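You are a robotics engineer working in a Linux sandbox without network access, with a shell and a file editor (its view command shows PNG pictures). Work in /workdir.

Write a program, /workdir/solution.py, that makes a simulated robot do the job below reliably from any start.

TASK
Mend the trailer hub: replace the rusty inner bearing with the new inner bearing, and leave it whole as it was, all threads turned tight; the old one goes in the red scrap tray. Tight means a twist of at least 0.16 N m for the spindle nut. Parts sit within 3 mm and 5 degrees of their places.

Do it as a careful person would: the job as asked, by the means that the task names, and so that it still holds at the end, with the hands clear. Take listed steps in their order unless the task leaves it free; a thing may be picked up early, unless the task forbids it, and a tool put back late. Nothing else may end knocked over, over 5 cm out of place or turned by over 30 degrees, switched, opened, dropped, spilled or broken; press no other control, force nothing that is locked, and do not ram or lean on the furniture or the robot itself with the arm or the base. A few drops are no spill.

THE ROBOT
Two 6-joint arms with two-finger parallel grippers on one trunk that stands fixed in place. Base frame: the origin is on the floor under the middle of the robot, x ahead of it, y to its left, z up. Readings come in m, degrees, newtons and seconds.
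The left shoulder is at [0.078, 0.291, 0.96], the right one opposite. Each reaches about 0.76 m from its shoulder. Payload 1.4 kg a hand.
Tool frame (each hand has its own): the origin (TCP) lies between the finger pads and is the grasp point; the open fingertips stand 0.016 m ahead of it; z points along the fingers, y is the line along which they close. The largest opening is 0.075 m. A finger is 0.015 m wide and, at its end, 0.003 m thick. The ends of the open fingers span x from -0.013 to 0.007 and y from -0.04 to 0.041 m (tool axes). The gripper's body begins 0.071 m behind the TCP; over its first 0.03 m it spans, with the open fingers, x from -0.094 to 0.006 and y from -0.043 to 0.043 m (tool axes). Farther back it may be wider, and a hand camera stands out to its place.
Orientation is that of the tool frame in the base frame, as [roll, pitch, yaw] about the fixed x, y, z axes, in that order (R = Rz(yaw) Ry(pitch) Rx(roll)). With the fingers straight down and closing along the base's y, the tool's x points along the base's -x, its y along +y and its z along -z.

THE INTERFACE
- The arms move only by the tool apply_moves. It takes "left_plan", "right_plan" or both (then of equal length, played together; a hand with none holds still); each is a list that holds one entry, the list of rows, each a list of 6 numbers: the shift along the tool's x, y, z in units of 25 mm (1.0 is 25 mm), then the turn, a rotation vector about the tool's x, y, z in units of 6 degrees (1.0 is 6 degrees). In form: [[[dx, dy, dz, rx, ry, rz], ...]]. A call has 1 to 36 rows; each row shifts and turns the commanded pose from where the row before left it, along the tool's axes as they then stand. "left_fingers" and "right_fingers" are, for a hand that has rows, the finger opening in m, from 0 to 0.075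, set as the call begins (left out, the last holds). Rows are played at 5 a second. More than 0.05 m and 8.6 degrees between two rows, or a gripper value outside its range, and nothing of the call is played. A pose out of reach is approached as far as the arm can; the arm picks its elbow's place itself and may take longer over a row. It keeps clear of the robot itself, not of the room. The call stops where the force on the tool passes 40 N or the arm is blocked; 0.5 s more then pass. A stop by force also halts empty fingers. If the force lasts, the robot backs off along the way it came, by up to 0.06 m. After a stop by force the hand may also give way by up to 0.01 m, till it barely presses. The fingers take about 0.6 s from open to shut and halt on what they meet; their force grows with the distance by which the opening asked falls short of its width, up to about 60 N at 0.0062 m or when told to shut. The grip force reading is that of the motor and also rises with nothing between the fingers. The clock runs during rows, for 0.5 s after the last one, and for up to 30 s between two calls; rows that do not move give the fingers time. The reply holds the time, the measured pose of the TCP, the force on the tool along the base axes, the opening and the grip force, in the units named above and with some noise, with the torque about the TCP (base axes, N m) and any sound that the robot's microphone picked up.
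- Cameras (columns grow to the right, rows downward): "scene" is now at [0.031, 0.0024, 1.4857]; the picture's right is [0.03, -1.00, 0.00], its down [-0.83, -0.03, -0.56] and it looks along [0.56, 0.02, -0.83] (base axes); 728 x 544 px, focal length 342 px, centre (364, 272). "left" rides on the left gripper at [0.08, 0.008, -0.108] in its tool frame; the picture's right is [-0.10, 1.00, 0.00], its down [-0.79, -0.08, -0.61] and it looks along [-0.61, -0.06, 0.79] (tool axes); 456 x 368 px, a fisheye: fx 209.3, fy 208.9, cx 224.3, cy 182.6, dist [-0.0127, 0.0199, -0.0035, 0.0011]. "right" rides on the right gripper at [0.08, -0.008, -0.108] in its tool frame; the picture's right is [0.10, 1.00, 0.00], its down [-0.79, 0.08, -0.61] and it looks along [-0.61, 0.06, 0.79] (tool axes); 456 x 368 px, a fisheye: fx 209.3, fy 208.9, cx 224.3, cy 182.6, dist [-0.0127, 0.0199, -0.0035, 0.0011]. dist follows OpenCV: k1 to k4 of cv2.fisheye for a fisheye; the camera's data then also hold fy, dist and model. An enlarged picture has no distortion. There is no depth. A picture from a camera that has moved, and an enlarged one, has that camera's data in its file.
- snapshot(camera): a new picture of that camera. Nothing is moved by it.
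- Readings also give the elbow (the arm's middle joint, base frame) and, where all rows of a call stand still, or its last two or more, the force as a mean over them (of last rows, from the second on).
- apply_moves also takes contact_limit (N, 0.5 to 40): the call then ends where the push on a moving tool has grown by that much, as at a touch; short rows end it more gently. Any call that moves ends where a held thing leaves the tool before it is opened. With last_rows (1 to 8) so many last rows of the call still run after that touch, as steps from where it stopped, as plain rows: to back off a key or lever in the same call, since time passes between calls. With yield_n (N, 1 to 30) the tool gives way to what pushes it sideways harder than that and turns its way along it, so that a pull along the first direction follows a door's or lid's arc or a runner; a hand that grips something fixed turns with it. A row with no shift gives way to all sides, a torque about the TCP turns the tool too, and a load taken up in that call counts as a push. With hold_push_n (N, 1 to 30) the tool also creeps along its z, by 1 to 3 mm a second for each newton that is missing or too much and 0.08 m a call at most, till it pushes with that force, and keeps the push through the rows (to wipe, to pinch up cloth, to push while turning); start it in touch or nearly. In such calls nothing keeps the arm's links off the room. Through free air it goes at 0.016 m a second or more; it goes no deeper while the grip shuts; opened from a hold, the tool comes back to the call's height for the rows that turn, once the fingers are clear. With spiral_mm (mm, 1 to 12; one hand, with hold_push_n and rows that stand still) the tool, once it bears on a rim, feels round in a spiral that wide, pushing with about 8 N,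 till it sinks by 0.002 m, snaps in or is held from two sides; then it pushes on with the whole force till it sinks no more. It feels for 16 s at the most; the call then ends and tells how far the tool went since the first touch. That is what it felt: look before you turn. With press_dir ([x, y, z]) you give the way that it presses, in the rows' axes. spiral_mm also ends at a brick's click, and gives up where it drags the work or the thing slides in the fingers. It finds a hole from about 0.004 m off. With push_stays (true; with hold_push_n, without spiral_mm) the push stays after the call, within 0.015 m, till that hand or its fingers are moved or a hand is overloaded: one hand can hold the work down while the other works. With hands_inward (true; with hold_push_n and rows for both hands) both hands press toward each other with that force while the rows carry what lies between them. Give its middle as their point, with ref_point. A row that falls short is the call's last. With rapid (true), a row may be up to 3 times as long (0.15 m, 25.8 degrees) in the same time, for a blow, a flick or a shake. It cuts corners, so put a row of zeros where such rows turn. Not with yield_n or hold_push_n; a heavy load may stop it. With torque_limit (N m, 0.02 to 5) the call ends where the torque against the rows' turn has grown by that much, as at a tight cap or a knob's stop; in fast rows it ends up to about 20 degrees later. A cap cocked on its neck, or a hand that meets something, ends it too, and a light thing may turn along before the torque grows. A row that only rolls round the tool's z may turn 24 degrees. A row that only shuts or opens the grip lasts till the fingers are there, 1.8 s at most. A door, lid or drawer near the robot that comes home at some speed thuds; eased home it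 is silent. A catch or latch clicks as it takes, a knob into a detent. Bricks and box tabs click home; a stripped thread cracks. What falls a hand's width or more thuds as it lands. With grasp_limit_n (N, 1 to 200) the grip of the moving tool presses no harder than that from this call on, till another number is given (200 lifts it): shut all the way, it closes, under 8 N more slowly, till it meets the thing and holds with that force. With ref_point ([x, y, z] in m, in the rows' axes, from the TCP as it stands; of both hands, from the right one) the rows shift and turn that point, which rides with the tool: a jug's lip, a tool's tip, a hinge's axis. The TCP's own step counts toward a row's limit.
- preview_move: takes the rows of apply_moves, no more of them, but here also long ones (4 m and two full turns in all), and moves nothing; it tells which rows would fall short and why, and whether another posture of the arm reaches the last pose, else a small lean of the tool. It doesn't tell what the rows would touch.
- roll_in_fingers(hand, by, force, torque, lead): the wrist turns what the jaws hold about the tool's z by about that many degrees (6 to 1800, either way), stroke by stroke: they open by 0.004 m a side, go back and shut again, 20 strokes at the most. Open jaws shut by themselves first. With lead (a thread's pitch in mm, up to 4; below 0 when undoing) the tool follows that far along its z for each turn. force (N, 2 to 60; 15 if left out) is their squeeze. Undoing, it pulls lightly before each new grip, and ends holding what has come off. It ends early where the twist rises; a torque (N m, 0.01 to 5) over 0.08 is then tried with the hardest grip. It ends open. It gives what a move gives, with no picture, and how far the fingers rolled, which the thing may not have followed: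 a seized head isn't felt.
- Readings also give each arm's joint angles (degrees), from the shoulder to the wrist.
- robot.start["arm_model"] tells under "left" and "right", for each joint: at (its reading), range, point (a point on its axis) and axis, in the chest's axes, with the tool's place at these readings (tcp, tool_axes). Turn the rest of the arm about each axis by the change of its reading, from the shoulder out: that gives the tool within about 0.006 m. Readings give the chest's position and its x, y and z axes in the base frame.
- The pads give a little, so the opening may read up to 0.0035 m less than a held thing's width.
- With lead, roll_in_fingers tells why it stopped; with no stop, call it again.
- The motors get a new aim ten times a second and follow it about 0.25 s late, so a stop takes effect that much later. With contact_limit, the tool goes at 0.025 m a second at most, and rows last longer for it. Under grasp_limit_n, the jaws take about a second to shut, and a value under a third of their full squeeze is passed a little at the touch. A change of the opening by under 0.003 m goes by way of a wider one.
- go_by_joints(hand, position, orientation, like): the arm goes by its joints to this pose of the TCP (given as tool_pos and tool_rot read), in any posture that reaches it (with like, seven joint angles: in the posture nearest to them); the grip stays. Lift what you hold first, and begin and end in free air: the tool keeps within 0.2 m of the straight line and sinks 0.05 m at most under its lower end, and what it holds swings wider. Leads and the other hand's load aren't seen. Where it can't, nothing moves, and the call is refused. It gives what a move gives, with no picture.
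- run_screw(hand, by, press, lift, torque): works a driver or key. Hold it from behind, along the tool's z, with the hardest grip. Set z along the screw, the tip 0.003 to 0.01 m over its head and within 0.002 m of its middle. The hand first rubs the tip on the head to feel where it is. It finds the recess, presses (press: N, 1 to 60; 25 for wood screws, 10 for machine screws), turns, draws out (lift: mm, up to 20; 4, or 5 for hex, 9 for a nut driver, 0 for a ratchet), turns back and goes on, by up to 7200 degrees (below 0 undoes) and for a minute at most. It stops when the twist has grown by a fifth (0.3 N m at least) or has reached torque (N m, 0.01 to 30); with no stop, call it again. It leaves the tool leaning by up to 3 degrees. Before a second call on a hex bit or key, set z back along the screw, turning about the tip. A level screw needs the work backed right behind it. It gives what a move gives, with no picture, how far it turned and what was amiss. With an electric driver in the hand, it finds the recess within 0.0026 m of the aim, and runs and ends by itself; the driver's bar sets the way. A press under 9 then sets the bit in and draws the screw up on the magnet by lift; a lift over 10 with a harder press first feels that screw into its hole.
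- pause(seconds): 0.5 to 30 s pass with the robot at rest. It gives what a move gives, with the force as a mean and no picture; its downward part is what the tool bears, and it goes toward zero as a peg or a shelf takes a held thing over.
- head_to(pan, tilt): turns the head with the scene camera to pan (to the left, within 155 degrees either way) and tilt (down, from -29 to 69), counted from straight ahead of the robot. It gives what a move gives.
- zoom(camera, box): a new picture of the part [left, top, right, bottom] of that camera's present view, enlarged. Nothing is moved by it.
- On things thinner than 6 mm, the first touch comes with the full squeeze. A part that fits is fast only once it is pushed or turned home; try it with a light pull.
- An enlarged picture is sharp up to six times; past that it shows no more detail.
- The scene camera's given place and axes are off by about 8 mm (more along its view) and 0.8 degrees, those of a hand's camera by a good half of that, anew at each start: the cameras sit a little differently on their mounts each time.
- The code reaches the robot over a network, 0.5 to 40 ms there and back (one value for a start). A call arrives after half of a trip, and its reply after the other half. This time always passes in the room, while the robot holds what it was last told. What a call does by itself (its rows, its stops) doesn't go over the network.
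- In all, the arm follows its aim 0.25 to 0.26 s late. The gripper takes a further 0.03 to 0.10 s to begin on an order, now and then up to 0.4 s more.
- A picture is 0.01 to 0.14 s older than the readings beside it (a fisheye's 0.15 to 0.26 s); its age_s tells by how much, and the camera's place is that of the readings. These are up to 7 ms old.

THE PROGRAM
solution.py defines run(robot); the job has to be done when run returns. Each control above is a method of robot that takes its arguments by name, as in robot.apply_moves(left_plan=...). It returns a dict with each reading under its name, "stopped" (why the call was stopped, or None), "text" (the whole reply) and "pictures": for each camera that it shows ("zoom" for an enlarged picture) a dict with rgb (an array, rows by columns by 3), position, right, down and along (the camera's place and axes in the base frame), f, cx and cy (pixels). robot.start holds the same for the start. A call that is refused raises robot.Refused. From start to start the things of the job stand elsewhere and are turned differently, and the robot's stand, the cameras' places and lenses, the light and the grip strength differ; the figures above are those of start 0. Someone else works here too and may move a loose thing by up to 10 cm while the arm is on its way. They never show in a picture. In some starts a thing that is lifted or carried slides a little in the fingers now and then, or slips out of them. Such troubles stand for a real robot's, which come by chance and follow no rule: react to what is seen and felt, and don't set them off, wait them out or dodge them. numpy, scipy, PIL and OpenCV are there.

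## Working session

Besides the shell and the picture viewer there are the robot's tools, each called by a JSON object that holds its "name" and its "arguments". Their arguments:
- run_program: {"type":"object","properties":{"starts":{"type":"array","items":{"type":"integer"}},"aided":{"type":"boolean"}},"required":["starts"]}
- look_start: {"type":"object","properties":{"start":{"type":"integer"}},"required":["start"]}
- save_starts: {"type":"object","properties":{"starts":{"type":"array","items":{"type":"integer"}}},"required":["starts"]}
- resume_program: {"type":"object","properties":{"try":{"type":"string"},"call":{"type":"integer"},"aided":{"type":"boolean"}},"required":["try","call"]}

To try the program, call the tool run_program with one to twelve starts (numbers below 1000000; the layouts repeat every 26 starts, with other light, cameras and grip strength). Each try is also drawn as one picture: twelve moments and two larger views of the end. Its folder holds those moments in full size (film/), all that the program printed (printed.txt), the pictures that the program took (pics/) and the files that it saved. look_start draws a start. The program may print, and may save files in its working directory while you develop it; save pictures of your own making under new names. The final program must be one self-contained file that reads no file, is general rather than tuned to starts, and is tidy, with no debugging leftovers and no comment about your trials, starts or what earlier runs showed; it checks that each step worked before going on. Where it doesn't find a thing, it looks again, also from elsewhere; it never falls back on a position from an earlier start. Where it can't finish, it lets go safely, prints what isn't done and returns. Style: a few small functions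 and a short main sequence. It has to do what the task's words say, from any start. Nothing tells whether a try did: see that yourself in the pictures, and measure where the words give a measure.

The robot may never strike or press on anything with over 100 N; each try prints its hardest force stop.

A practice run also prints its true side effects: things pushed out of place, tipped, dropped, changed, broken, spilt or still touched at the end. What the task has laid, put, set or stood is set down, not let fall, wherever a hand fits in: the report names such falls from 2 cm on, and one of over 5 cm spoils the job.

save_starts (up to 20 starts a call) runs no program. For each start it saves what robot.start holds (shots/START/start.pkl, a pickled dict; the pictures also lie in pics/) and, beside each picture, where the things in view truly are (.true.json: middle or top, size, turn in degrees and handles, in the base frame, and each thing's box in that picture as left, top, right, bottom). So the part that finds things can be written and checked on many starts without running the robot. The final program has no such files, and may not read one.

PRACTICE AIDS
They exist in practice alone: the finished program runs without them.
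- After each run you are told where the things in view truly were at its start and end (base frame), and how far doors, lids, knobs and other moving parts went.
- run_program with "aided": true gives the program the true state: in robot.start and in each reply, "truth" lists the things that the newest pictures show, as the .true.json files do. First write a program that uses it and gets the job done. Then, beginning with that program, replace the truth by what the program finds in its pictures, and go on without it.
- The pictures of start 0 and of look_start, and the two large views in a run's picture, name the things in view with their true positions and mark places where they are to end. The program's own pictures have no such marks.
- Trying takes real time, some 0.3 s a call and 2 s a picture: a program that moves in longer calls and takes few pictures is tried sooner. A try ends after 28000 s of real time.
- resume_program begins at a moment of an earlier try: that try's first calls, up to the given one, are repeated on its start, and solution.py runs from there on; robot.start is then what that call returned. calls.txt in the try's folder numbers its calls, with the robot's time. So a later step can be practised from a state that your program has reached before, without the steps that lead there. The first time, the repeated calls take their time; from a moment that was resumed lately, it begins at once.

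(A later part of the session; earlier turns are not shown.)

```bash
cd /workdir; cat src/d_arm.py src/e_job.py
```

```text
# ---------------------------------------------------------------- the arm

SHOULDERS = {'left': vec(.078, .291), 'right': vec(.078, -.291)}
CORNER = vec(.0065, 0, .016)  # the lowest point of leaning fingers, in the tool frame
AHEAD = .0035  # a held part's axis lies this far beyond that corner
SPINDLE_TOP = .112
STILL = [0.] * 6


class Trouble(Exception):
    """Something that a step cannot put right by itself."""


class Again(Trouble):
    """A part has to be taken anew."""


class Astray(Again):
    """A part is not where it should be."""


class Slipped(Astray):
    """A part has left the fingers."""


def tool_axes(lean):
    """Fingers down, leaning away from the hand camera."""
    return about_y(-lean) @ np.diag([-1., 1, -1])


def grasp(depth, lean):
    """Pose of a held part in the tool frame."""
    axes = tool_axes(lean)
    return inverse((vec(-AHEAD, 0, -depth) - axes @ CORNER, axes))


def middle_grasp(part, slant, lean):
    """Pose in the tool frame of a part that is held by its middle and tilted by slant, away from the hand camera."""
    beyond = min(part.half_height(about_y(slant)) - .004, .004 + part.height / 6)
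    return part.around(UP * (CORNER[2] - beyond), tool_axes(lean).T @ about_y(slant))


def raised(pose, by):
    return pose[0] + UP * by, pose[1]


def at_height(pose, z):
    return raised(pose, z - pose[0][2])


def between(a, b, share):
    return a[0] + share * (b[0] - a[0]), a[1] @ rot(share * rotvec(a[1].T @ b[1]))


def rows_between(a, b, step, turn):
    spin = rotvec(a[1].T @ b[1])
    n = int(max(1, np.ceil(np.linalg.norm(b[0] - a[0]) / step), np.ceil(np.degrees(np.linalg.norm(spin)) / turn)))
    return [[*(b[0] - a[0]) @ a[1] @ rot(spin * i / n) / n / .025, *np.degrees(spin) / n / 6] for i in range(n)]


class Arm:
    """One arm. Its goals are poses of what it holds, or is about to hold; its camera corrects its readings."""

    def __init__(self, robot, side):
        self.robot, self.side = robot, side
        self.note(robot.start)
        self.command = self.read
        self.eye = compose(inverse(self.read), camera_pose(robot.start['pictures'][side]))
        self.offset, self.skew = np.zeros(3), LEVEL
        self.hold, self.taken, self.part, self.calibrated = grasp(0, 15), None, None, False

    def note(self, reply):
        self.reply, self.width = reply, reply[self.side + '_width']
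        self.read = (vec(*reply[self.side + '_tool_pos']),
                     Rotation.from_euler('xyz', reply[self.side + '_tool_rot'], degrees=True).as_matrix())

    @property
    def tool(self):
        return self.read[0] + self.offset, self.skew @ self.read[1]

    @property
    def pose(self):
        return compose(self.tool, self.hold)

    @property
    def bears(self):
        """Whether the empty hand rests on something."""
        return self.reply[self.side + '_wrist_force'][2] > 7

    def order_for(self, pose):
        """The command that brings the held part to a pose, allowing for how the tool now trails its command."""
        position, axes = compose(pose, inverse(self.hold))
        return position - self.offset + self.command[0] - self.read[0], self.command[1] @ self.read[1].T @ self.skew.T @ axes

    def rows_through(self, orders, step, turn=8):
        return [row for a, b in zip([self.command, *orders], orders) for row in rows_between(a, b, step, turn)]

    def reaches(self, poses):
        """Whether the arm gets to these poses with some reach to spare."""
        orders = [self.order_for(pose) for pose in poses]
        spare = [about_z(heading(position[:2] - SHOULDERS[self.side])) @ vec(.01, 0, .005) for position, _ in orders]
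        rows = self.rows_through([(position + more, axes) for (position, axes), more in zip(orders, spare)], 1, 180)
        return f'{self.side} hand would fall short' not in self.robot.preview_move(**{self.side + '_plan': [rows]})

    def lean_to_reach(self, depth, reachable, least=14):
        """Lean the fingers little more than it takes for a test of reach to pass; False if no lean does."""
        for lean in range(least, 35, 3):
            self.hold = grasp(depth, lean)
            if reachable():
                self.hold = grasp(depth, lean + 3)
                return True
        return False

    def play(self, rows, fingers=None, **limits):
        """Play rows from the present command; returns why the call was stopped, if it was."""
        if fingers is not None:
            limits[self.side + '_fingers'] = fingers
        stopped = None
        for first in range(0, len(rows), 36):
            self.note(self.robot.apply_moves(**{self.side + '_plan': [rows[first:first + 36]]}, **limits))
            stopped = self.reply['stopped'] or ('out of reach' if 'out of reach' in self.reply['text'] else None)
            if stopped:
                self.command = self.read
                break
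        if self.part and (self.width < self.part.width - .006 or 'left the tool' in (stopped or '')):
            part, self.part = self.part, None
            part.pose = self.pose
            raise Slipped(f'the {part.name} slipped from the fingers')
        if stopped and 'torque_limit' not in limits:
            raise Again(f'{self.side} arm: {stopped}')
        return stopped

    def follow(self, orders, step=.03, rest=1, **how):
        rows = self.rows_through(orders, step) + [STILL] * rest
        self.command = orders[-1]
        return self.play(rows, **how)

    def go(self, *poses, **how):
        return self.follow([self.order_for(pose) for pose in poses], **how)

    def correct(self, goal):
        """A small step toward a goal; the joints overshoot such steps."""
        self.follow([self.order_for(between(self.pose, goal, .6))], rest=0)

    def fingers(self, opening, **how):
        self.play([STILL], fingers=opening, **how)

    def look(self, first=False):
        """Take a picture, and correct the readings by where it shows the camera to be; search wider if need be."""
        self.view = snapshot(self.robot, self.side)
        for spread, reaches in [((.003, .012), (12, 5, 2)), ((.02, .1), (40, 20, 10, 5, 2))][first:]:
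            self.view.pose = compose(self.tool, self.eye)
            if locate(self.view, np.repeat(spread, 3), reaches) >= 40:
                position, axes = compose(self.view.pose, inverse(self.eye))
                self.offset, self.skew = position - self.read[0], axes @ self.read[1].T
                return True
        self.view.pose = compose(self.tool, self.eye)
        return False

    def fingertip_ray(self, tip):
        """The line of sight, in the tool frame, to the foremost point of a finger."""
        view = self.view.close_up(placed(tip, self.tool), .01)
        light = cv2.GaussianBlur(view.data['rgb'].max(2), (0, 0), 1)
        grey = abs(cv2.GaussianBlur(view.colour[..., :2], (0, 0), 2)).max(2) < .35
        labels = cv2.connectedComponents((grey & (light < np.percentile(light, [3, 60]).mean() + 5)).astype(np.uint8))[1]
        finger = np.bincount(labels[-3], labels[-3] > 0).argmax()
        rays = view.rays(np.argwhere(labels == finger)[:, ::-1] + .5) @ self.tool[1]
        points = rays * (tip[0] - self.eye[0][0]) / rays[:, :1]
        front = points[:, 2].max()
        ray = vec(points[0, 0], points[points[:, 2] > front - .0004, 1].mean(), front)
        return ray / np.linalg.norm(ray)

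    def calibrate(self):
        """Find how the camera sits on the hand, from the open fingertips seen against bare wood."""
        tips = np.array([CORNER + vec(0, side * (self.width / 2 + .0019), 0) for side in (-1, 1)])
        rays = np.array([self.fingertip_ray(tip) for tip in tips])

        def misses(change):
            sights = tips - self.eye[0] - change[:3]
            return 2000 * (rays @ rot(change[3:]).T - sights / np.linalg.norm(sights, axis=1)[:, None]).ravel()

        change = adjust(misses, np.zeros(6), np.repeat([.005, .006], 3), 1e4)
        if np.linalg.norm(change[:3]) < .02 and abs(misses(change)).max() < 5:
            self.eye = nudged(self.eye, change)
            self.calibrated = self.look(first=True)


# ---------------------------------------------------------------- finding a way

HOMES = {'left': vec(.26, .47, 1.), 'right': vec(.3, -.38, 1.)}
# Balls (x, y, z, radius) in the tool frame round the gripper's body, the camera and its line of sight.
BODY = np.array([[-.055, 0, -.115, .045], [-.01, 0, -.115, .045], [-.08, .028, -.083, .018], [-.08, -.028, -.083, .018],
                 [.08, 0, -.108, .03], [.05, 0, -.06, .008], [.028, 0, -.025, .008]])
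FINGER = [(0, .008, .009), (-.012, -.03, .018), *((z - .0126, z, .007) for z in np.arange(0, -.06, -.011))]  # x, z, radius
WRIST = vec(-.044, 0, -.166)  # from here a motor stands out, away from the shoulder
# Upright cylinders (x, y, top, radius): the blue plate, and the board with what may lie on it unseen.
PLATE = grid(span(.06, .015), span(.06, .015), [PLATE_TOP], [.015])
GROUND = [[0, 0, .012, 9], [0, 0, PLATE_TOP, .106]]
MARGIN = .01
LEANS = -42, 42  # as far as the hand can lean either way close over the board
TURNING_SPOTS = {'left': [(-.14, .15), (-.14, -.05), (-.14, .27), (0, .22)], 'right': [(-.14, -.3), (-.14, -.15), (0, -.2)]}


def on_spindle(pose):
    return np.linalg.norm(pose[0][:2]) < .012


def upright(pose):
    return pose[0], about_z(heading(pose[1][:, 0]))


def steadied(pose):
    return upright(pose) if tilt(pose) < 8 else pose


def bearing_to(arm, point):
    """The hand's heading in which the arm reaches a point best."""
    return heading(point[:2] - arm.offset[:2] - SHOULDERS[arm.side])


def facing(part, pose, yaw):
    """The same place of a part, with its x axis as near a heading as its symmetry allows."""
    turn = yaw - heading(pose[1][:, 0])
    if part.symmetry:
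        turn -= wrap(turn, part.symmetry)
    return pose[0], pose[1] @ about_z(turn)


def headroom(arm, pose, obstacles, opening, load=None, margin=MARGIN):
    """By how much a pose must be raised for hand and load to pass over the obstacles (x, y, top, radius)."""
    fingers = [[x, side * (opening / 2 + .002), z, radius] for side in (-1, 1) for x, z, radius in FINGER]
    tool = compose(pose, inverse(arm.hold))
    motor = np.cross(tool[1][:, 2], about_z(bearing_to(arm, placed(WRIST, tool)))[:, 1]) @ tool[1]
    balls = np.vstack([BODY, fingers, [*WRIST + .045 * motor / np.linalg.norm(motor), .04]])
    posts = np.c_[placed(balls[:, :3], tool) - balls[:, 3:] * UP, balls[:, 3]]
    if load:
        x, y, top, radius = load.cylinders(pose)[0]
        posts = np.vstack([posts, [x, y, top - 2 * load.half_height(pose[1]), max(radius, load.radius)]])
    apart = np.linalg.norm(posts[:, None, :2] - obstacles[:, :2], axis=2) - posts[:, 3:] - obstacles[:, 3]
    return max(0, ((obstacles[:, 2] + margin - posts[:, 2:3]) * (apart < margin)).max())


def route(arm, start, goal, obstacles, opening, load=None):
    """Poses that lead from start up, over the obstacles and down again to just above the goal."""
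    obstacles = np.vstack([GROUND, obstacles])
    steps = int(max(np.linalg.norm((goal[0] - start[0])[:2]) / .03, angle(start[1][:, 2], goal[1][:, 2]) / 20)) + 1
    poses = [between(start, goal, i / steps) for i in range(steps + 1)]
    if load:
        poses = [at_height(pose, min(start[0][2], goal[0][2])) for pose in poses]
    need = vec(*(pose[0][2] + headroom(arm, pose, obstacles, opening, load) for pose in poses))
    need[0], need[-1] = max(need[0], start[0][2]), max(need[-1], goal[0][2])
    need = np.max([need, np.r_[need[1:], 0], np.r_[0, need[:-1]]], 0)
    heights = np.minimum(np.maximum.accumulate(need), np.maximum.accumulate(need[::-1])[::-1])
    return [at_height(pose, z) for pose, z in zip(poses, heights)] + [raised(goal, headroom(arm, goal, obstacles, opening, load))]


def travel(bench, arm, goal, opening=None):
    """Bring the hand to just above a goal; the fingers take a new opening once they have risen clear."""
    poses = route(arm, arm.pose, goal, bench.obstacles(arm.part), max(arm.width, opening or 0), arm.part)
    if opening:
        arm.go(poses.pop(0), rest=0)
    arm.go(*poses, step=.045, fingers=opening)


def crowding(bench, arm, part, pose):
    """How far other things stand in the way of the hand that holds a part in this pose."""
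    if on_spindle(pose):
        return 0
    return round(headroom(arm, pose, np.vstack([PLATE, bench.obstacles(part)]), part.opening, margin=.006), 3)


def awkwardness(bench, arm, part, pick):
    """The crowding at a pick, and more for each vain try with the hand turned much the same."""
    axes = compose(pick, inverse(arm.hold))[1]
    return crowding(bench, arm, part, pick) + .02 * sum(np.linalg.norm(rotvec(axes.T @ tried)) < .25 for tried in part.tried)


def headings(arm, part, pose):
    """The same place of a part, turned ever farther from the heading in which the arm reaches it best."""
    return [facing(part, pose, bearing_to(arm, pose[0]) + turn) for turn in (0, 20, -20, 40, -40, 60, -60, 80, -80)]


def sideways(arm, pose):
    return abs(wrap(heading(pose[1][:, 1]) - 90 - bearing_to(arm, pose[0]), 360))


def free_heading(bench, arm, part, pose):
    return min(headings(arm, part, pose), key=partial(crowding, bench, arm, part))


def can_carry(bench, arm, part, pick, place):
    return (arm.reaches([*route(arm, arm.pose, pick, bench.obstacles(), part.opening)[1:], pick])
            and arm.reaches([*route(arm, pick, place, bench.obstacles(part), part.width, part), place]))


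def choose_grasp(bench, arm, part, goal):
    """Choose how to hold the part on its way to the goal; returns the goal as held, or None if out of reach."""
    def merit(way):
        pick, lean = way
        arm.hold = grasp(part.depth, lean)
        return awkwardness(bench, arm, part, pick) + .0002 * lean + .0001 * sideways(arm, pick)

    for pick, lean in sorted(product(headings(arm, part, part.pose), range(17, 39, 3)), key=merit):
        arm.hold = grasp(part.depth, lean - 3)
        place = free_heading(bench, arm, part, goal)
        if can_carry(bench, arm, part, pick, place):
            part.pose, arm.hold = pick, grasp(part.depth, lean)
            return place
    return None


def turning_grasps(part):
    """The ways (pose, slant, lean, lean at the end) to take a fallen part by its middle and tip it toward upright."""
    if tilt(part.pose) > 160:
        lies = [(yaw, slant) for yaw in range(-180, 180, 30) for slant in (180, -180)]
    else:
        lies = [(heading(side * part.pose[1][:, 2]), side * tilt(part.pose)) for side in (1, -1)]
    return [(part.around(part.middle(part.pose), about_z(yaw) @ about_y(slant)), slant, lean, np.clip(lean + slant, *LEANS))
            for yaw, slant in lies for lean in np.linspace(*LEANS, 7)]


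def turning_places(bench, arm, part, slant, lean):
    """Poses in which a part can be set down with this slant and lean, with room to take it again the other way."""
    axes, places = about_y(slant), []
    for wish in TURNING_SPOTS[arm.side]:
        middle = vec(*bench.free_spot(part, wish)[:2], part.half_height(axes))
        for turn in (80, -80, 55, -55, 20, -20):
            place, room = part.around(middle, about_z(bearing_to(arm, middle) + turn) @ axes), []
            for each in (lean, -lean):
                arm.hold = middle_grasp(part, slant, each)
                room.append(crowding(bench, arm, part, place))
            places.append((max(room), place))
    return [place for room, place in places if room < .002]


def choose_turn(bench, arm, part):
    """Choose how to hold a fallen part; returns the pose in which to set it down, or None if out of reach."""
    def merit(way):
        pick, slant, lean, last = way
        arm.hold = middle_grasp(part, slant, lean)
        return sideways(arm, pick) > 115, awkwardness(bench, arm, part, pick), round(abs(slant + lean - last)), sideways(arm, pick)

    for pick, slant, lean, last in sorted(turning_grasps(part), key=merit)[:12]:
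        places = turning_places(bench, arm, part, slant + lean - last, last)
        arm.hold = middle_grasp(part, slant, lean)
        for place in sorted(places, key=lambda place: angle(place[1][:, 1], pick[1][:, 1]) > 100)[:4]:
            if can_carry(bench, arm, part, pick, place):
                part.pose = pick
                return place
    return None


# ---------------------------------------------------------------- taking and putting

AIMS = .0012 * np.array([[0, 0], [0, 0], [-1, 0], [1, 0], [0, -1], [0, 1]])  # tried in turn if a part catches on the spindle


def sight(arm, part, reach, spin=False):
    """Look for a part within reach of where it was last seen, and note its pose."""
    arm.look()
    reaches = vec(reach, reach, .002 if on_spindle(part.pose) else reach)
    pose, score = seek(portrait(arm.view, part, part.pose, reach), part, part.pose, reaches, spin=spin)
    if score > .21:
        part.pose = pose
    return score > .21


def watch(arm, part, reach, spin=False):
    if not sight(arm, part, reach, spin):
        raise Astray(f'the {part.name} is not where it should be')


def feel(arm):
    """See how the held part lies in the fingers; False if it has tipped too far to be set right by the hand."""
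    arm.look()
    pose, score = seek(portrait(arm.view, arm.part, arm.pose, .008), arm.part, arm.pose, vec(.008, 0, .008), lean=20)
    position, axes = compose(inverse(arm.tool), pose) if score > .28 else arm.hold
    straight = angle(axes[:, 2], arm.taken[:, 2]) < 8
    arm.hold = position, axes if straight else arm.taken
    return straight


def near(arm, goal, tolerance):
    return (abs((goal[0] - arm.pose[0]) @ goal[1]) < tolerance).all() and angle(goal[1][:, 2], arm.pose[1][:, 2]) < 1.5


def close_in(bench, arm, part):
    """Lower the open fingers round a part, till they are in place or rest on something."""
    clear = max(min(part.depth + .002, .012), crowding(bench, arm, part, steadied(part.pose)))
    arm.go(raised(steadied(part.pose), clear))
    watch(arm, part, .004)
    rises = 0, *np.arange(.005, max(clear - .003, .006), .006)
    for order in [arm.order_for(raised(steadied(part.pose), rise)) for rise in reversed(rises)]:
        if not arm.bears:
            arm.follow([order], rest=0)
    for _ in range(4):
        watch(arm, part, .003)
        if arm.bears or near(arm, steadied(part.pose), vec(.002, .0025, .001)):
            break
        arm.correct(steadied(part.pose))
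    if arm.bears and arm.pose[0][2] > part.pose[0][2] + .003:
        arm.go(raised(arm.pose, .012))
        raise Again(f'the fingers have no room round the {part.name}')
    for _ in range(3):
        if arm.bears:
            arm.follow([raised(arm.command, .001)])


def take(bench, arm, part):
    widest = 2 * part.radius if tilt(part.pose) > FALLEN else part.width
    travel(bench, arm, part.pose, part.opening)
    watch(arm, part, .015, spin=part.symmetry == 60)
    part.tried.append(arm.tool[1])
    for _ in range(4):
        close_in(bench, arm, part)
        arm.fingers(part.width - .008, grasp_limit_n=55)
        if part.width - .003 < arm.width < widest + .001:
            arm.part, arm.taken, part.missed, part.tried = part, arm.hold[1], [], []
            return
        arm.hold = arm.hold[0] + arm.hold[1] @ UP * .0012 * np.sign(part.width - arm.width), arm.hold[1]
        arm.fingers(part.opening)
    raise Astray(f'no grip on the {part.name}')


def lift(arm):
    """Raise the held part, if it is on the spindle till it is clear of it."""
    part, pose = arm.part, steadied(arm.pose)
    threaded = on_spindle(pose) and tilt(pose) < FALLEN
    if threaded:
        pose = upright((UP * pose[0][2], pose[1]))
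    arm.go(raised(pose, .012), step=.004)
    if threaded:
        arm.go(at_height(pose, SPINDLE_TOP + MARGIN + part.height), step=.02)
    feel(arm)


def settle(arm, goal, tolerance):
    """Line the held part up with a goal; returns whether it lies straight in the fingers."""
    for _ in range(5):
        straight = feel(arm)
        if near(arm, goal, vec(tolerance, tolerance, .005)):
            break
        arm.correct(goal)
    return straight


def lower(arm, goal, slack):
    """Go straight down till the held part is at the goal or bears on something; returns whether it is within slack of it."""
    order, start, way = arm.command, arm.read[0][2], arm.pose[0][2] - goal[0][2]
    snaps, snapped = arm.part.snaps and on_spindle(goal), False
    depth, sunk, push = 0, 0, .007 if tilt(goal) > FALLEN else .003
    while depth < way + push and depth - sunk < push + .003 and not snapped:
        depth = min(depth + .006, way + push)
        arm.follow([raised(order, -depth)], rest=0)
        sunk, snapped = start - arm.read[0][2], 'snap' in str(arm.reply.get('heard'))
        if snaps and way - sunk < .004:
            push = .016
    feel(arm)
    there = snapped if snaps else arm.pose[0][2] < goal[0][2] + slack
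    arm.follow([raised(order, (-.001 if there else .008) - sunk)], step=.005, rest=0)
    return there


def release(arm):
    part, arm.part = arm.part, None
    part.pose = steadied(arm.pose)
    arm.fingers(part.opening)


def put_down(bench, arm, goal):
    """Bring the held part to the goal and let go; False, still holding it, if it does not go there."""
    exact = on_spindle(goal)
    lift(arm)
    travel(bench, arm, goal)
    for aside in AIMS if exact else AIMS[:1]:
        if not settle(arm, (vec(*goal[0][:2] + aside, arm.pose[0][2]), goal[1]), .0007 if exact else .005) and exact:
            break
        if lower(arm, goal, .0025 if exact else .009):
            release(arm)
            return True
    if not exact:
        bench.unknown.append([*goal[0][:2], arm.part.middle(arm.pose)[2] - arm.part.half_height(goal[1]), arm.part.radius])
    return False


def set_aside(bench, arm):
    for _ in range(3):
        spot = bench.free_spot(arm.part, arm.pose[0][:2] - vec(.1, 0))
        if put_down(bench, arm, free_heading(bench, arm, arm.part, (spot, LEVEL))):
            return
    raise Trouble(f'there is no room for the {arm.part.name}')


def carry(bench, side, part, goal):
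    """Take a part and put it down so that its top face is at the goal; False if this arm cannot reach both."""
    arm = bench.use(side)
    goal = choose_grasp(bench, arm, part, (goal, LEVEL))
    if goal:
        take(bench, arm, part)
        if not put_down(bench, arm, goal):
            raise Again(f'the {part.name} did not go to its place')
        watch(arm, part, .005)
    return bool(goal)


def turn_up(bench, side, part):
    """Set a fallen part on free board, tipped as far toward upright as the hand can; False if this arm cannot reach it."""
    arm = bench.use(side)
    goal = choose_turn(bench, arm, part)
    if goal:
        take(bench, arm, part)
        if not put_down(bench, arm, goal):
            release(arm)
        bench.find(part)
    return bool(goal)


# ---------------------------------------------------------------- the nut

NUT_TIGHT = .104  # height of its top face


class Wrench:
    """The hand swinging round the spindle. How it misses its orders changes with its heading, and is measured first."""

    def __init__(self, bench, nut, way):
        arm = self.arm = bench.use('left')
        yaws = bearing_to(arm, nut.pose[0]) + way * np.linspace(-60, 60, 5)
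        poses = [(UP * (SPINDLE_TOP + nut.depth + .003), about_z(yaw)) for yaw in yaws]
        if not arm.lean_to_reach(nut.depth, lambda: arm.reaches(poses), least=22):
            raise Trouble('the spindle nut is out of reach')
        misses = []
        travel(bench, arm, poses[0], nut.opening)
        arm.look()
        for pose in poses:
            arm.go(pose)
            arm.look()
            misses.append([*arm.tool[0] - arm.command[0], *rotvec(arm.tool[1] @ arm.command[1].T)])
        self.miss, self.begin, self.end, self.yaw = np.polyfit(yaws, misses, 2), yaws[0], yaws[-1], yaws[-1]
        self.nut = nut
        if not self.see_nut(yaws[2]):
            raise Trouble('the spindle nut is not on the spindle')
        first = self.begin + way * (way * (heading(nut.pose[1][:, 0]) - self.begin) % 60)
        self.swing(first, .02)
        self.swing(first)
        self.trail = arm.command[0] - arm.read[0]

    def order(self, yaw, rise):
        position, axes = compose((UP * (NUT_TIGHT + rise), about_z(yaw)), inverse(self.arm.hold))
        miss = np.polyval(self.miss, yaw)
        return position - miss[:3], rot(-miss[3:]) @ axes

    def swing(self, to, rise=0, **how):
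        yaws = np.linspace(self.yaw, to, int(abs(to - self.yaw) / 7.6) + 2)[1:]
        stopped = self.arm.follow([self.order(yaw, rise) for yaw in yaws], step=.01, **how)
        self.yaw = to
        if stopped:
            self.yaw = min(yaws, key=lambda yaw: np.linalg.norm(rotvec(self.order(yaw, rise)[1].T @ self.arm.read[1])))
            self.arm.command = self.order(self.yaw, rise)[0], self.arm.read[1]
        return stopped

    def see_nut(self, yaw):
        self.swing(self.yaw, .022)
        self.swing(yaw, .022)
        self.nut.pose = self.nut.pose[0], about_z(yaw)
        return sight(self.arm, self.nut, .004, spin=True)

    def grip(self):
        self.arm.fingers(.022, grasp_limit_n=25)
        if not .028 < self.arm.width < .036:
            raise Trouble('no grip on the spindle nut')

    def let_go(self):
        self.arm.fingers(self.nut.opening)

    def go_back(self):
        self.let_go()
        self.swing(self.begin)
        position, axes = self.arm.command
        self.arm.command = (position + self.arm.read[0] + self.trail) / 2, axes


def unscrew(bench, nut):
    """Turn the nut up its thread till it follows a light pull, and leave it lying there."""
    nut.pose = UP * NUT_TIGHT, LEVEL
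    wrench = Wrench(bench, nut, 1)
    for stroke in range(20):
        wrench.grip()
        wrench.swing(wrench.end, .002)
        if stroke >= 11:
            height = wrench.arm.pose[0][2]
            wrench.swing(wrench.end, .009)
            free = wrench.arm.pose[0][2] - height > .004
            wrench.swing(wrench.end)
            if free:
                wrench.let_go()
                nut.pose = UP * nut.seat, about_z(wrench.end)
                return
        wrench.go_back()
    raise Trouble('the spindle nut does not come off')


def tighten(bench, nut):
    """Screw the nut down till it twice stops the hand at the same place, with about double the twist asked for."""
    wrench = Wrench(bench, nut, -1)
    for _ in range(24):
        wrench.grip()
        stops = [np.inf]
        while wrench.swing(wrench.end, -.003, torque_limit=.3):
            stops.append(wrench.yaw)
            if stops[-2] - stops[-1] < 12:
                wrench.let_go()
                nut.pose = UP * NUT_TIGHT, LEVEL
                if not wrench.see_nut(wrench.end + 60) or nut.pose[0][2] > NUT_TIGHT + .003:
                    raise Trouble('the spindle nut jams before it is down')
                return
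        wrench.go_back()
    raise Trouble('the spindle nut does not get tight')
```

```bash
cd /workdir; cat src/f_main.py src/c_parts.py
```

```text
# ---------------------------------------------------------------- the whole bench

PARKING = dict(cap=vec(-.035, .275), lock=vec(-.13, .255), nut=vec(-.13, .18), washer=vec(-.135, .03), outer=vec(-.13, .105), hub=vec(0, .16))
BETWEEN_ARMS = vec(-.13, -.08)
HEAD_TURNS = ((10, 58), (-8, 52), (28, 62))
LOOKOUTS = (('left', .02, .12, -40), ('left', -.1, -.02, 0), ('left', .02, .3, -30), ('left', -.14, .2, -20), ('right', -.03, -.2, 20))


class Bench:
    """The board with all that is on it, as last seen, and the arms that work at it."""

    def __init__(self, robot):
        self.robot, self.parts, self.unknown = robot, make_parts(), []
        self.origin, self.tray = None, None
        self.arms, self.busy = {side: Arm(robot, side) for side in HOMES}, None

    def begin(self):
        for arm in self.arms.values():
            arm.go(at_height(arm.pose, max(.9, arm.pose[0][2])), (HOMES[arm.side], LEVEL), step=.045, fingers=.075)
        self.find_tray()
        self.find(self.parts['new'])

    def views(self):
        """Pictures of the board: from the head, turned one way after another, then from the hands, held over it."""
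        self.clear()
        for pan, tilt in HEAD_TURNS:
            self.robot.head_to(pan=pan, tilt=tilt)
            view = snapshot(self.robot, 'scene')
            given = view.pose
            view.pose = given[0] - find_board(view), given[1]
            if locate(view, np.repeat([.015, .02], 3), (8, 4, 2)) >= 100:
                self.origin = compose(given, inverse(view.pose))[0]
                yield view
        if self.origin is None:
            raise Trouble('the board is not to be seen')
        for side, x, y, turn in LOOKOUTS:
            arm, spot = self.use(side), vec(x, y, .14)
            pose = spot, about_z(bearing_to(arm, spot) + turn)
            if arm.lean_to_reach(0, lambda: arm.reaches([pose])):
                travel(self, arm, pose, .075)
                arm.look()
                yield arm.view

    def find_tray(self):
        for view in self.views():
            tray = find_tray(view)
            if tray is not None:
                self.tray = tray
                return tray
        raise Trouble('the scrap tray is not to be found')

    def find(self, part):
        """Look all over the board for a part; the more views that takes, the less evidence will do."""
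        found = []
        for count, view in enumerate(self.views()):
            found += search(view, part, self.floor(part))
            pose, score = max(found, key=lambda pair: pair[1], default=(None, -np.inf))
            if score > 2 - .4 * count:
                part.pose = steadied(pose)
                return
        raise Trouble(f'the {part.name} is not to be found')

    def obstacles(self, without=None):
        """Upright cylinders (x, y, top, radius) round the spindle, the tray and the parts."""
        parts = [part.cylinders(part.pose) for part in self.parts.values() if part is not without]
        tray = [] if self.tray is None else [[*self.tray[:2], TRAY_RIM, .082]]
        return np.vstack([[0, 0, SPINDLE_TOP, .0125], *tray, *parts, *self.unknown])

    def floor(self, part):
        """The points on which a part may have come to rest."""
        spots = grid(np.arange(-.26, .2, .003), np.arange(-.48, .48, .003))
        heights = np.where((abs(spots - BOARD_MIDDLE) < BOARD_HALF).all(1), 0, TABLE)
        heights[(abs(spots) < PLATE_HALF).all(1)] = PLATE_TOP
        heights[np.linalg.norm(spots - self.tray[:2], axis=1) < .055] = TRAY_FLOOR
        free = np.ones(len(spots), bool)
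        for other in self.parts.values():
            apart = np.linalg.norm(spots - other.pose[0][:2], axis=1)
            if other is not part:
                free &= apart > .015
                if other.name == 'hub':
                    heights = np.select([apart < .036, apart < other.radius], other.pose[0][2] - vec(0, .019), heights)
        seat = np.linalg.norm(spots, axis=1) < .012
        heights[seat] = part.seat - part.height
        return np.c_[spots, heights][free | seat]

    def free_spot(self, part, wish):
        """Where the top face of a part will be on the free piece of board that is nearest to a wish."""
        spots = grid(np.arange(-.2, .13, .005), np.arange(-.4, .305, .005))
        room = [(BOARD_HALF - abs(spots - BOARD_MIDDLE)).min(1), .305 - spots[:, 1], abs(spots).max(1) - PLATE_HALF - .015]
        room += [np.linalg.norm(spots - middle, axis=1) - radius - .025 for *middle, _, radius in self.obstacles(part)]
        lack = np.maximum(0, part.radius - np.min(room, 0))
        return vec(*spots[(np.linalg.norm(spots - wish, axis=1) + 20 * lack).argmin()], part.height)

    def clear(self):
        """Take the working arm out of the way."""
        if self.busy:
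            arm, self.busy = self.busy, None
            arm.hold = grasp(0, 15)
            travel(self, arm, (HOMES[arm.side] + arm.offset, LEVEL), .075)

    def use(self, side):
        """An arm that is ready for work, with the other one out of the way."""
        arm = self.arms[side]
        if self.busy is not arm:
            self.clear()
        self.busy = arm
        if not arm.calibrated:
            arm.offset = -self.origin
        for x, y in ((-.06, .24), (-.1, .2), (-.15, .14), (0, .28)):
            spot = vec(x, y if side == 'left' else -y, .1), LEVEL
            if not arm.calibrated and arm.lean_to_reach(0, lambda: arm.reaches([raised(spot, .05), spot]), least=7):
                arm.go(raised(spot, .05), step=.045, fingers=.075)
                if arm.look(first=True):
                    arm.go(spot)
                    arm.look()
                    arm.calibrate()
        if not arm.calibrated:
            raise Trouble(f'the {side} hand camera does not find the board and the fingers')
        return arm


def search(view, part, floor):
    """The poses in which a picture seems to show a part on the floor, each with its evidence."""
    places = [place for y in (-.27, 0, .27) for place in likely_places(view.close_up(vec(-.03, y, 0), .2), part, floor)]
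    return [pair for ground, middle in places for pair in likely_poses(view.close_up(middle, 1.8 * part.radius), part, ground, middle)]


def recover(bench, part, trouble):
    """Set a part down if it is still held and find it again; one lost over the spindle is first sought on its seat."""
    arm = bench.busy
    if arm and arm.part:
        set_aside(bench, arm)
    elif not isinstance(trouble, Astray):
        return
    elif not isinstance(trouble, Slipped):
        part.missed.append(part.pose)
    else:
        lost_at, part.pose = part.pose[0], (UP * part.seat, LEVEL)
        if np.linalg.norm(lost_at[:2]) < .03:
            return
    if arm:
        arm.go(at_height(arm.pose, max(arm.pose[0][2], part.height + .05)), fingers=part.opening)
    bench.find(part)


def bring(bench, part, place):
    """Get a part to the place that a function names, however often it has to be found, turned up, taken anew or passed on."""
    trouble = None
    for _ in range(12):
        try:
            recover(bench, part, trouble)
            trouble = None
            if tilt(part.pose) > FALLEN:
                moved = any(turn_up(bench, side, part) for side in HOMES)
            else:
                goal = place()
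                if any(carry(bench, side, part, goal) for side in HOMES):
                    return
                moved = any(carry(bench, side, part, bench.free_spot(part, BETWEEN_ARMS)) for side in HOMES)
            if not moved:
                raise Astray(f'the {part.name} is out of reach')
        except Again as again:
            trouble = again
            print(trouble)
    raise Trouble(f'the {part.name} keeps going astray')


def scrap(bench, part):
    for _ in range(3):
        bring(bench, part, lambda: bench.find_tray() + UP * part.height)
        if np.linalg.norm((part.pose[0] - bench.find_tray())[:2]) < .04:
            return
    raise Trouble(f'the {part.name} is not in the scrap tray')


def mend(bench):
    parts = bench.parts
    bench.begin()
    for name in PARKING:
        if name == 'nut':
            unscrew(bench, parts[name])
        bring(bench, parts[name], lambda: bench.free_spot(parts[name], PARKING[name]))
    scrap(bench, parts['old'])
    for name in ('new', *reversed(PARKING)):
        bring(bench, parts[name], lambda: UP * parts[name].seat)
        if name == 'nut':
            tighten(bench, parts[name])
    bench.clear()


def give_up(bench):
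    """Set down what is held, let go and take the hand away."""
    arm = bench.busy
    with suppress(Trouble):
        if arm.part:
            set_aside(bench, arm)
    with suppress(Trouble):
        arm.part = None
        arm.fingers(min(.075, arm.width + .015))
        bench.clear()


def run(robot):
    bench = Bench(robot)
    try:
        mend(bench)
    except Trouble as trouble:
        print('Not finished:', trouble)
        if bench.busy:
            give_up(bench)


# ---------------------------------------------------------------- the parts

FALLEN = 35  # tilt from which a part has to be turned up before it can be carried


class Part:
    """A round part, described from the middle of its top face; pose is where that was last seen."""

    def __init__(self, name, width, height, seat, depth, profile, marks=(), symmetry=0, posts=(), snaps=False, tips=180):
        self.name, self.width, self.height, self.snaps = name, width, height, snaps
        self.seat = seat  # height of the top face when the part is set on the spindle
        self.depth = depth  # of the fingertips below the top face when it is held
        self.profile = profile  # (radius, z) of its rims, from the upper bore round the outside to the lower bore
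        self.tips = tips  # the greatest tilt in which it can come to rest and look different
        self.rings = np.vstack([ring(*rim) for rim in profile[:2] if rim[0]])
        self.edges, self.symmetry = np.vstack([self.rings, *marks]), symmetry
        self.posts = np.array([[0, 0, 0, width / 2], *posts])  # upright cylinders (x, y, top, radius) that it fills
        self.radius = self.posts[:, 3].max()
        self.opening = min(.075, width + .018)
        self.pose = UP * seat, LEVEL
        self.missed, self.tried = [], []  # poses in which the hand did not find it, and the hand's axes in vain tries

    def middle(self, pose):
        return pose[0] - pose[1][:, 2] * self.height / 2

    def around(self, middle, axes):
        return middle + axes[:, 2] * self.height / 2, axes

    def half_height(self, axes):
        return (self.height * abs(axes[2, 2]) + self.width * np.hypot(*axes[:2, 2])) / 2

    def cylinders(self, pose):
        """Upright cylinders (x, y, top, radius) that hold the part in this pose."""
        posts = np.c_[placed(self.posts[:, :3], pose), self.posts[:, 3]]
        posts[0] = *self.middle(pose) + UP * self.half_height(pose[1]), (self.width + self.height * np.hypot(*pose[1][:2, 2])) / 2
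        return posts

    def edges_along(self, sight):
        """The edge elements that show along a line of sight, which is given in the part's own axes."""
        bore, *rims, _ = self.profile[::1 if sight[2] < 0 else -1]
        edges = [ring(*rim, n=int(rim[0] / .0004)) for rim in (bore, rims[0])]
        for a, b in zip(rims, rims[1:]):
            n = int(abs(a[1] - b[1]) * np.sin(np.radians(angle(sight, UP))) / .0025)
            if n:
                edges += [near_arc(*b), *(line(vec(0, side * a[0], a[1]), vec(0, side * b[0], b[1]), n) for side in (-1, 1))]
        return np.vstack(edges) @ about_z(heading(sight)).T


def turned(edges, degrees):
    return [edges @ about_z(a).T for a in degrees]


def near_arc(radius, z):
    edges = ring(radius, z)
    return edges[edges[:, 0, 0] < -.57 * radius]


def make_parts():
    corners = turned(line(vec(.0173, 0, -.002), vec(.0173, 0, -.011), 5), (120, 180, 240))
    feet = turned(line(vec(-.006, .015, -.013), vec(.006, .015, -.013), 5), (60, 120))
    studs = .036 * grid([-1, 1], [-1, 1])
    cone = dict(width=.045, height=.018, seat=.05, depth=.0175, marks=[near_arc(.0222, -.0125)],
                profile=[(.0145, 0), (.0195, 0), (.0225, -.0125), (.0225, -.018), (.0145, -.018)])
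    return dict(
        cap=Part('dust cap', width=.055, height=.053, seat=.12, depth=.022, snaps=True,
                 profile=[(0, 0), (.02585, 0), (.0277, -.003), (.0277, -.053), (.0262, -.053)]),
        lock=Part('nut lock', width=.027, height=.012, seat=.116, depth=.0095, snaps=True, marks=[near_arc(.01346, -.012)],
                  profile=[(0, 0), (.0131, 0), (.0135, -.012), (.0105, -.012)]),
        nut=Part('spindle nut', width=.03, height=.013, seat=.11, depth=.0095, tips=90, marks=corners + feet, symmetry=60,
                 profile=[(.0099, 0), (.01525, 0), (.0158, -.012), (.0099, -.012)], posts=[[0, 0, 0, .0175]]),
        washer=Part('washer', width=.038, height=.004, seat=.09, depth=.003, tips=30,
                    profile=[(.01015, -.0006), (.0191, -.0006), (.0191, -.0036), (.01015, -.0036)]),
        outer=Part('outer bearing', width=.041, height=.019, seat=.086, depth=.0075, marks=[near_arc(.0208, -.01)],
                   profile=[(.0121, 0), (.0208, 0), (.0208, -.01), (.0176, -.019), (.0121, -.019)]),
        hub=Part('hub', width=.055, height=.053, seat=.076, depth=.016, tips=30, symmetry=90,
                 profile=[(.0215, 0), (.066, -.019), (.03, -.026)], marks=[ring(.0045, .013, at, 12) for at in studs],
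                 posts=[[0, 0, -.019, .066], *([*at, .013, .005] for at in studs)]),
        old=Part('rusty bearing', **cone),
        new=Part('new bearing', **cone))


# ---------------------------------------------------------------- seeing a part whose pose is roughly known

def best_change(view, edges, pose, changes, blur, doubt=0):
    """Of many changes of a pose, the one that the picture bears out best."""
    scores = []
    for some in np.array_split(changes, len(changes) // 2000 + 1):
        turns = rot(some[:, 3:]) @ pose[1]
        scores.append(view.match((pose[0] + some[:, :3])[:, None, None] + np.einsum('kij,nej->knei', turns, edges), blur))
    far = ((changes / (abs(changes).max(0) + 1e-9)) ** 2).sum(1)
    return nudged(pose, changes[(np.concatenate(scores) * (1 - doubt * far)).argmax()])


def spun(view, part, pose):
    """The pose turned about the part's axis, so that its corners or studs are where the picture shows them."""
    turns = np.radians(span(part.symmetry / 2, 1.5))[:, None] * pose[1][:, 2]
    return best_change(view, part.edges, pose, np.c_[0 * turns, turns], 2)


def seek(view, part, pose, reach, lean=0, spin=False):
    """Search round a pose for the part, by reach along each axis and lean degrees about its y; returns pose and match."""
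    pixel, edges = view.pixel_size(pose[0]), part.edges
    if tilt(pose) > FALLEN:
        edges, spin = part.edges_along((part.middle(pose) - view.pose[0]) @ pose[1]), False
    step = max(.001, 2 * pixel)
    for fineness in (1, 3):
        changes = grid(*(span(r, step / fineness) for r in reach), [0], span(np.radians(lean), np.radians(4 / fineness)), [0])
        changes = np.c_[changes[:, :3] @ pose[1].T, changes[:, 3:] @ pose[1].T]
        some = (part.rings if spin else edges)[::3 - fineness // 2]
        pose = best_change(view, some, pose, changes, max(1, round(.7 * step / fineness / pixel)), .15 * (lean > 4))
        reach, lean = vec(step, step, step), min(lean, 4)
    if spin and part.symmetry:
        pose = spun(view, part, pose)
    pose = fit(view, edges, pose, vec(.005, .005, .003, .03, .03, .05 if part.symmetry and edges is part.edges else 1e-4))
    return pose, view.match(placed(edges, pose))


def portrait(view, part, pose, reach):
    """A close-up of all that shows of a part within reach of a pose."""
    if tilt(pose) > FALLEN:
        return view.close_up(part.middle(pose), np.hypot(part.radius, part.height / 2) + reach)
    return view.close_up(pose[0], 1.15 * part.radius + reach)


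# ---------------------------------------------------------------- seeing a part that may lie anyhow

def postures(tilts, sides=24):
    """Rotations that tilt a part by these angles, to all sides."""
    return [about_z(yaw) @ about_y(by) for by in tilts
            for yaw in np.linspace(0, 360, max(1, int(sides * np.sin(np.radians(by)))), endpoint=False)]


def oddness(axes):
    """0 if a part so turned stands or lies flat, 1 if it has to lean on something."""
    return min(1, abs(wrap(angle(axes[:, 2], UP), 90)) / 10)


def evidence(view, part, middles, axes, blur):
    """How surely the picture shows the part at each of some places; all sides of its outline weigh alike."""
    every, chance = (3, .1) if blur else (1, .3)
    edges = placed(part.edges_along((middles.mean(0) - view.pose[0]) @ axes)[::every], part.around(0, axes))
    at, n = view.edges(middles.mean(0) + edges)
    n *= np.sign(((at - at.mean(0)) * n).sum(1))[:, None]
    weights = 1 / (np.maximum(0, n @ n.T) ** 16).sum(1)
    match = view.match(middles[:, None, None] + edges, blur and round(blur / view.pixel_size(middles.mean(0)) + .5), weights)
    return (match - chance) * np.sqrt(every) * weights.sum() / np.linalg.norm(weights) - .4 * oddness(axes)


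def likely_places(view, part, floor):
    """The few points of a floor on which the picture seems to show the part, with the middle that it would have there."""
    pixels = view.pixels(floor + UP * part.height / 2)
    classes = colour_classes(view)
    bare = 1 - classes[..., RED] if part.name == 'nut lock' else classes[..., [WOOD, BLUE, RED]].max(2)
    bare = cv2.blur(bare, (int(part.width / view.pixel_size(floor.mean(0))),) * 2)
    floor = floor[((pixels > 0) & (pixels < view.colour.shape[1::-1])).all(1) & (sample(bare, pixels) < .8)]
    options = postures([by for by in (0, 20, 90, 180) if by <= part.tips])
    if len(floor):
        scores = np.array([evidence(view, part, floor + UP * part.half_height(axes), axes, .04 * part.width) for axes in options])
        for _ in range(5):
            i, j = np.unravel_index(scores.argmax(), scores.shape)
            yield floor[j], floor[j] + UP * part.half_height(options[i])
            scores[:, np.linalg.norm(floor - floor[j], axis=1) < .012] = -np.inf


def likely_poses(view, part, ground, middle):
    """The few poses near a place that the picture bears out best, with their evidence; it is less where the hand has missed."""
    middles = middle + grid(*[span(.2 * part.width, .04 * part.width)] * 2, [0]) @ view.pose[1].T
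    options = postures(by for by in range(0, part.tips + 1, 15) if by != 90) + postures([90] * (part.tips >= 90), 72)
    scores = np.array([evidence(view, part, middles, axes, .02 * part.width) for axes in options])
    for i in np.argsort(-scores.max(1))[:12]:
        pose = part.around(middles[scores[i].argmax()], options[i])
        for reach in np.array([.07, .04, .02]) * part.width / view.pixel_size(middle):
            edges = part.edges_along((part.middle(pose) - view.pose[0]) @ pose[1])
            pose = fit(view, edges, pose, vec(.004, .004, .004, .08, .08, 1e-4), (max(2, reach),))
        if part.symmetry and tilt(pose) < FALLEN:
            pose = spun(view, part, pose)
        gap = part.middle(pose)[2] - part.half_height(pose[1]) - ground[2]
        misses = sum(np.linalg.norm(pose[0] - p) < .015 and angle(pose[1][:, 2], axes[:, 2]) < 20 for p, axes in part.missed)
        yield pose, evidence(view, part, part.middle(pose)[None], pose[1], 0)[0] - 30 * abs(gap) - misses
```

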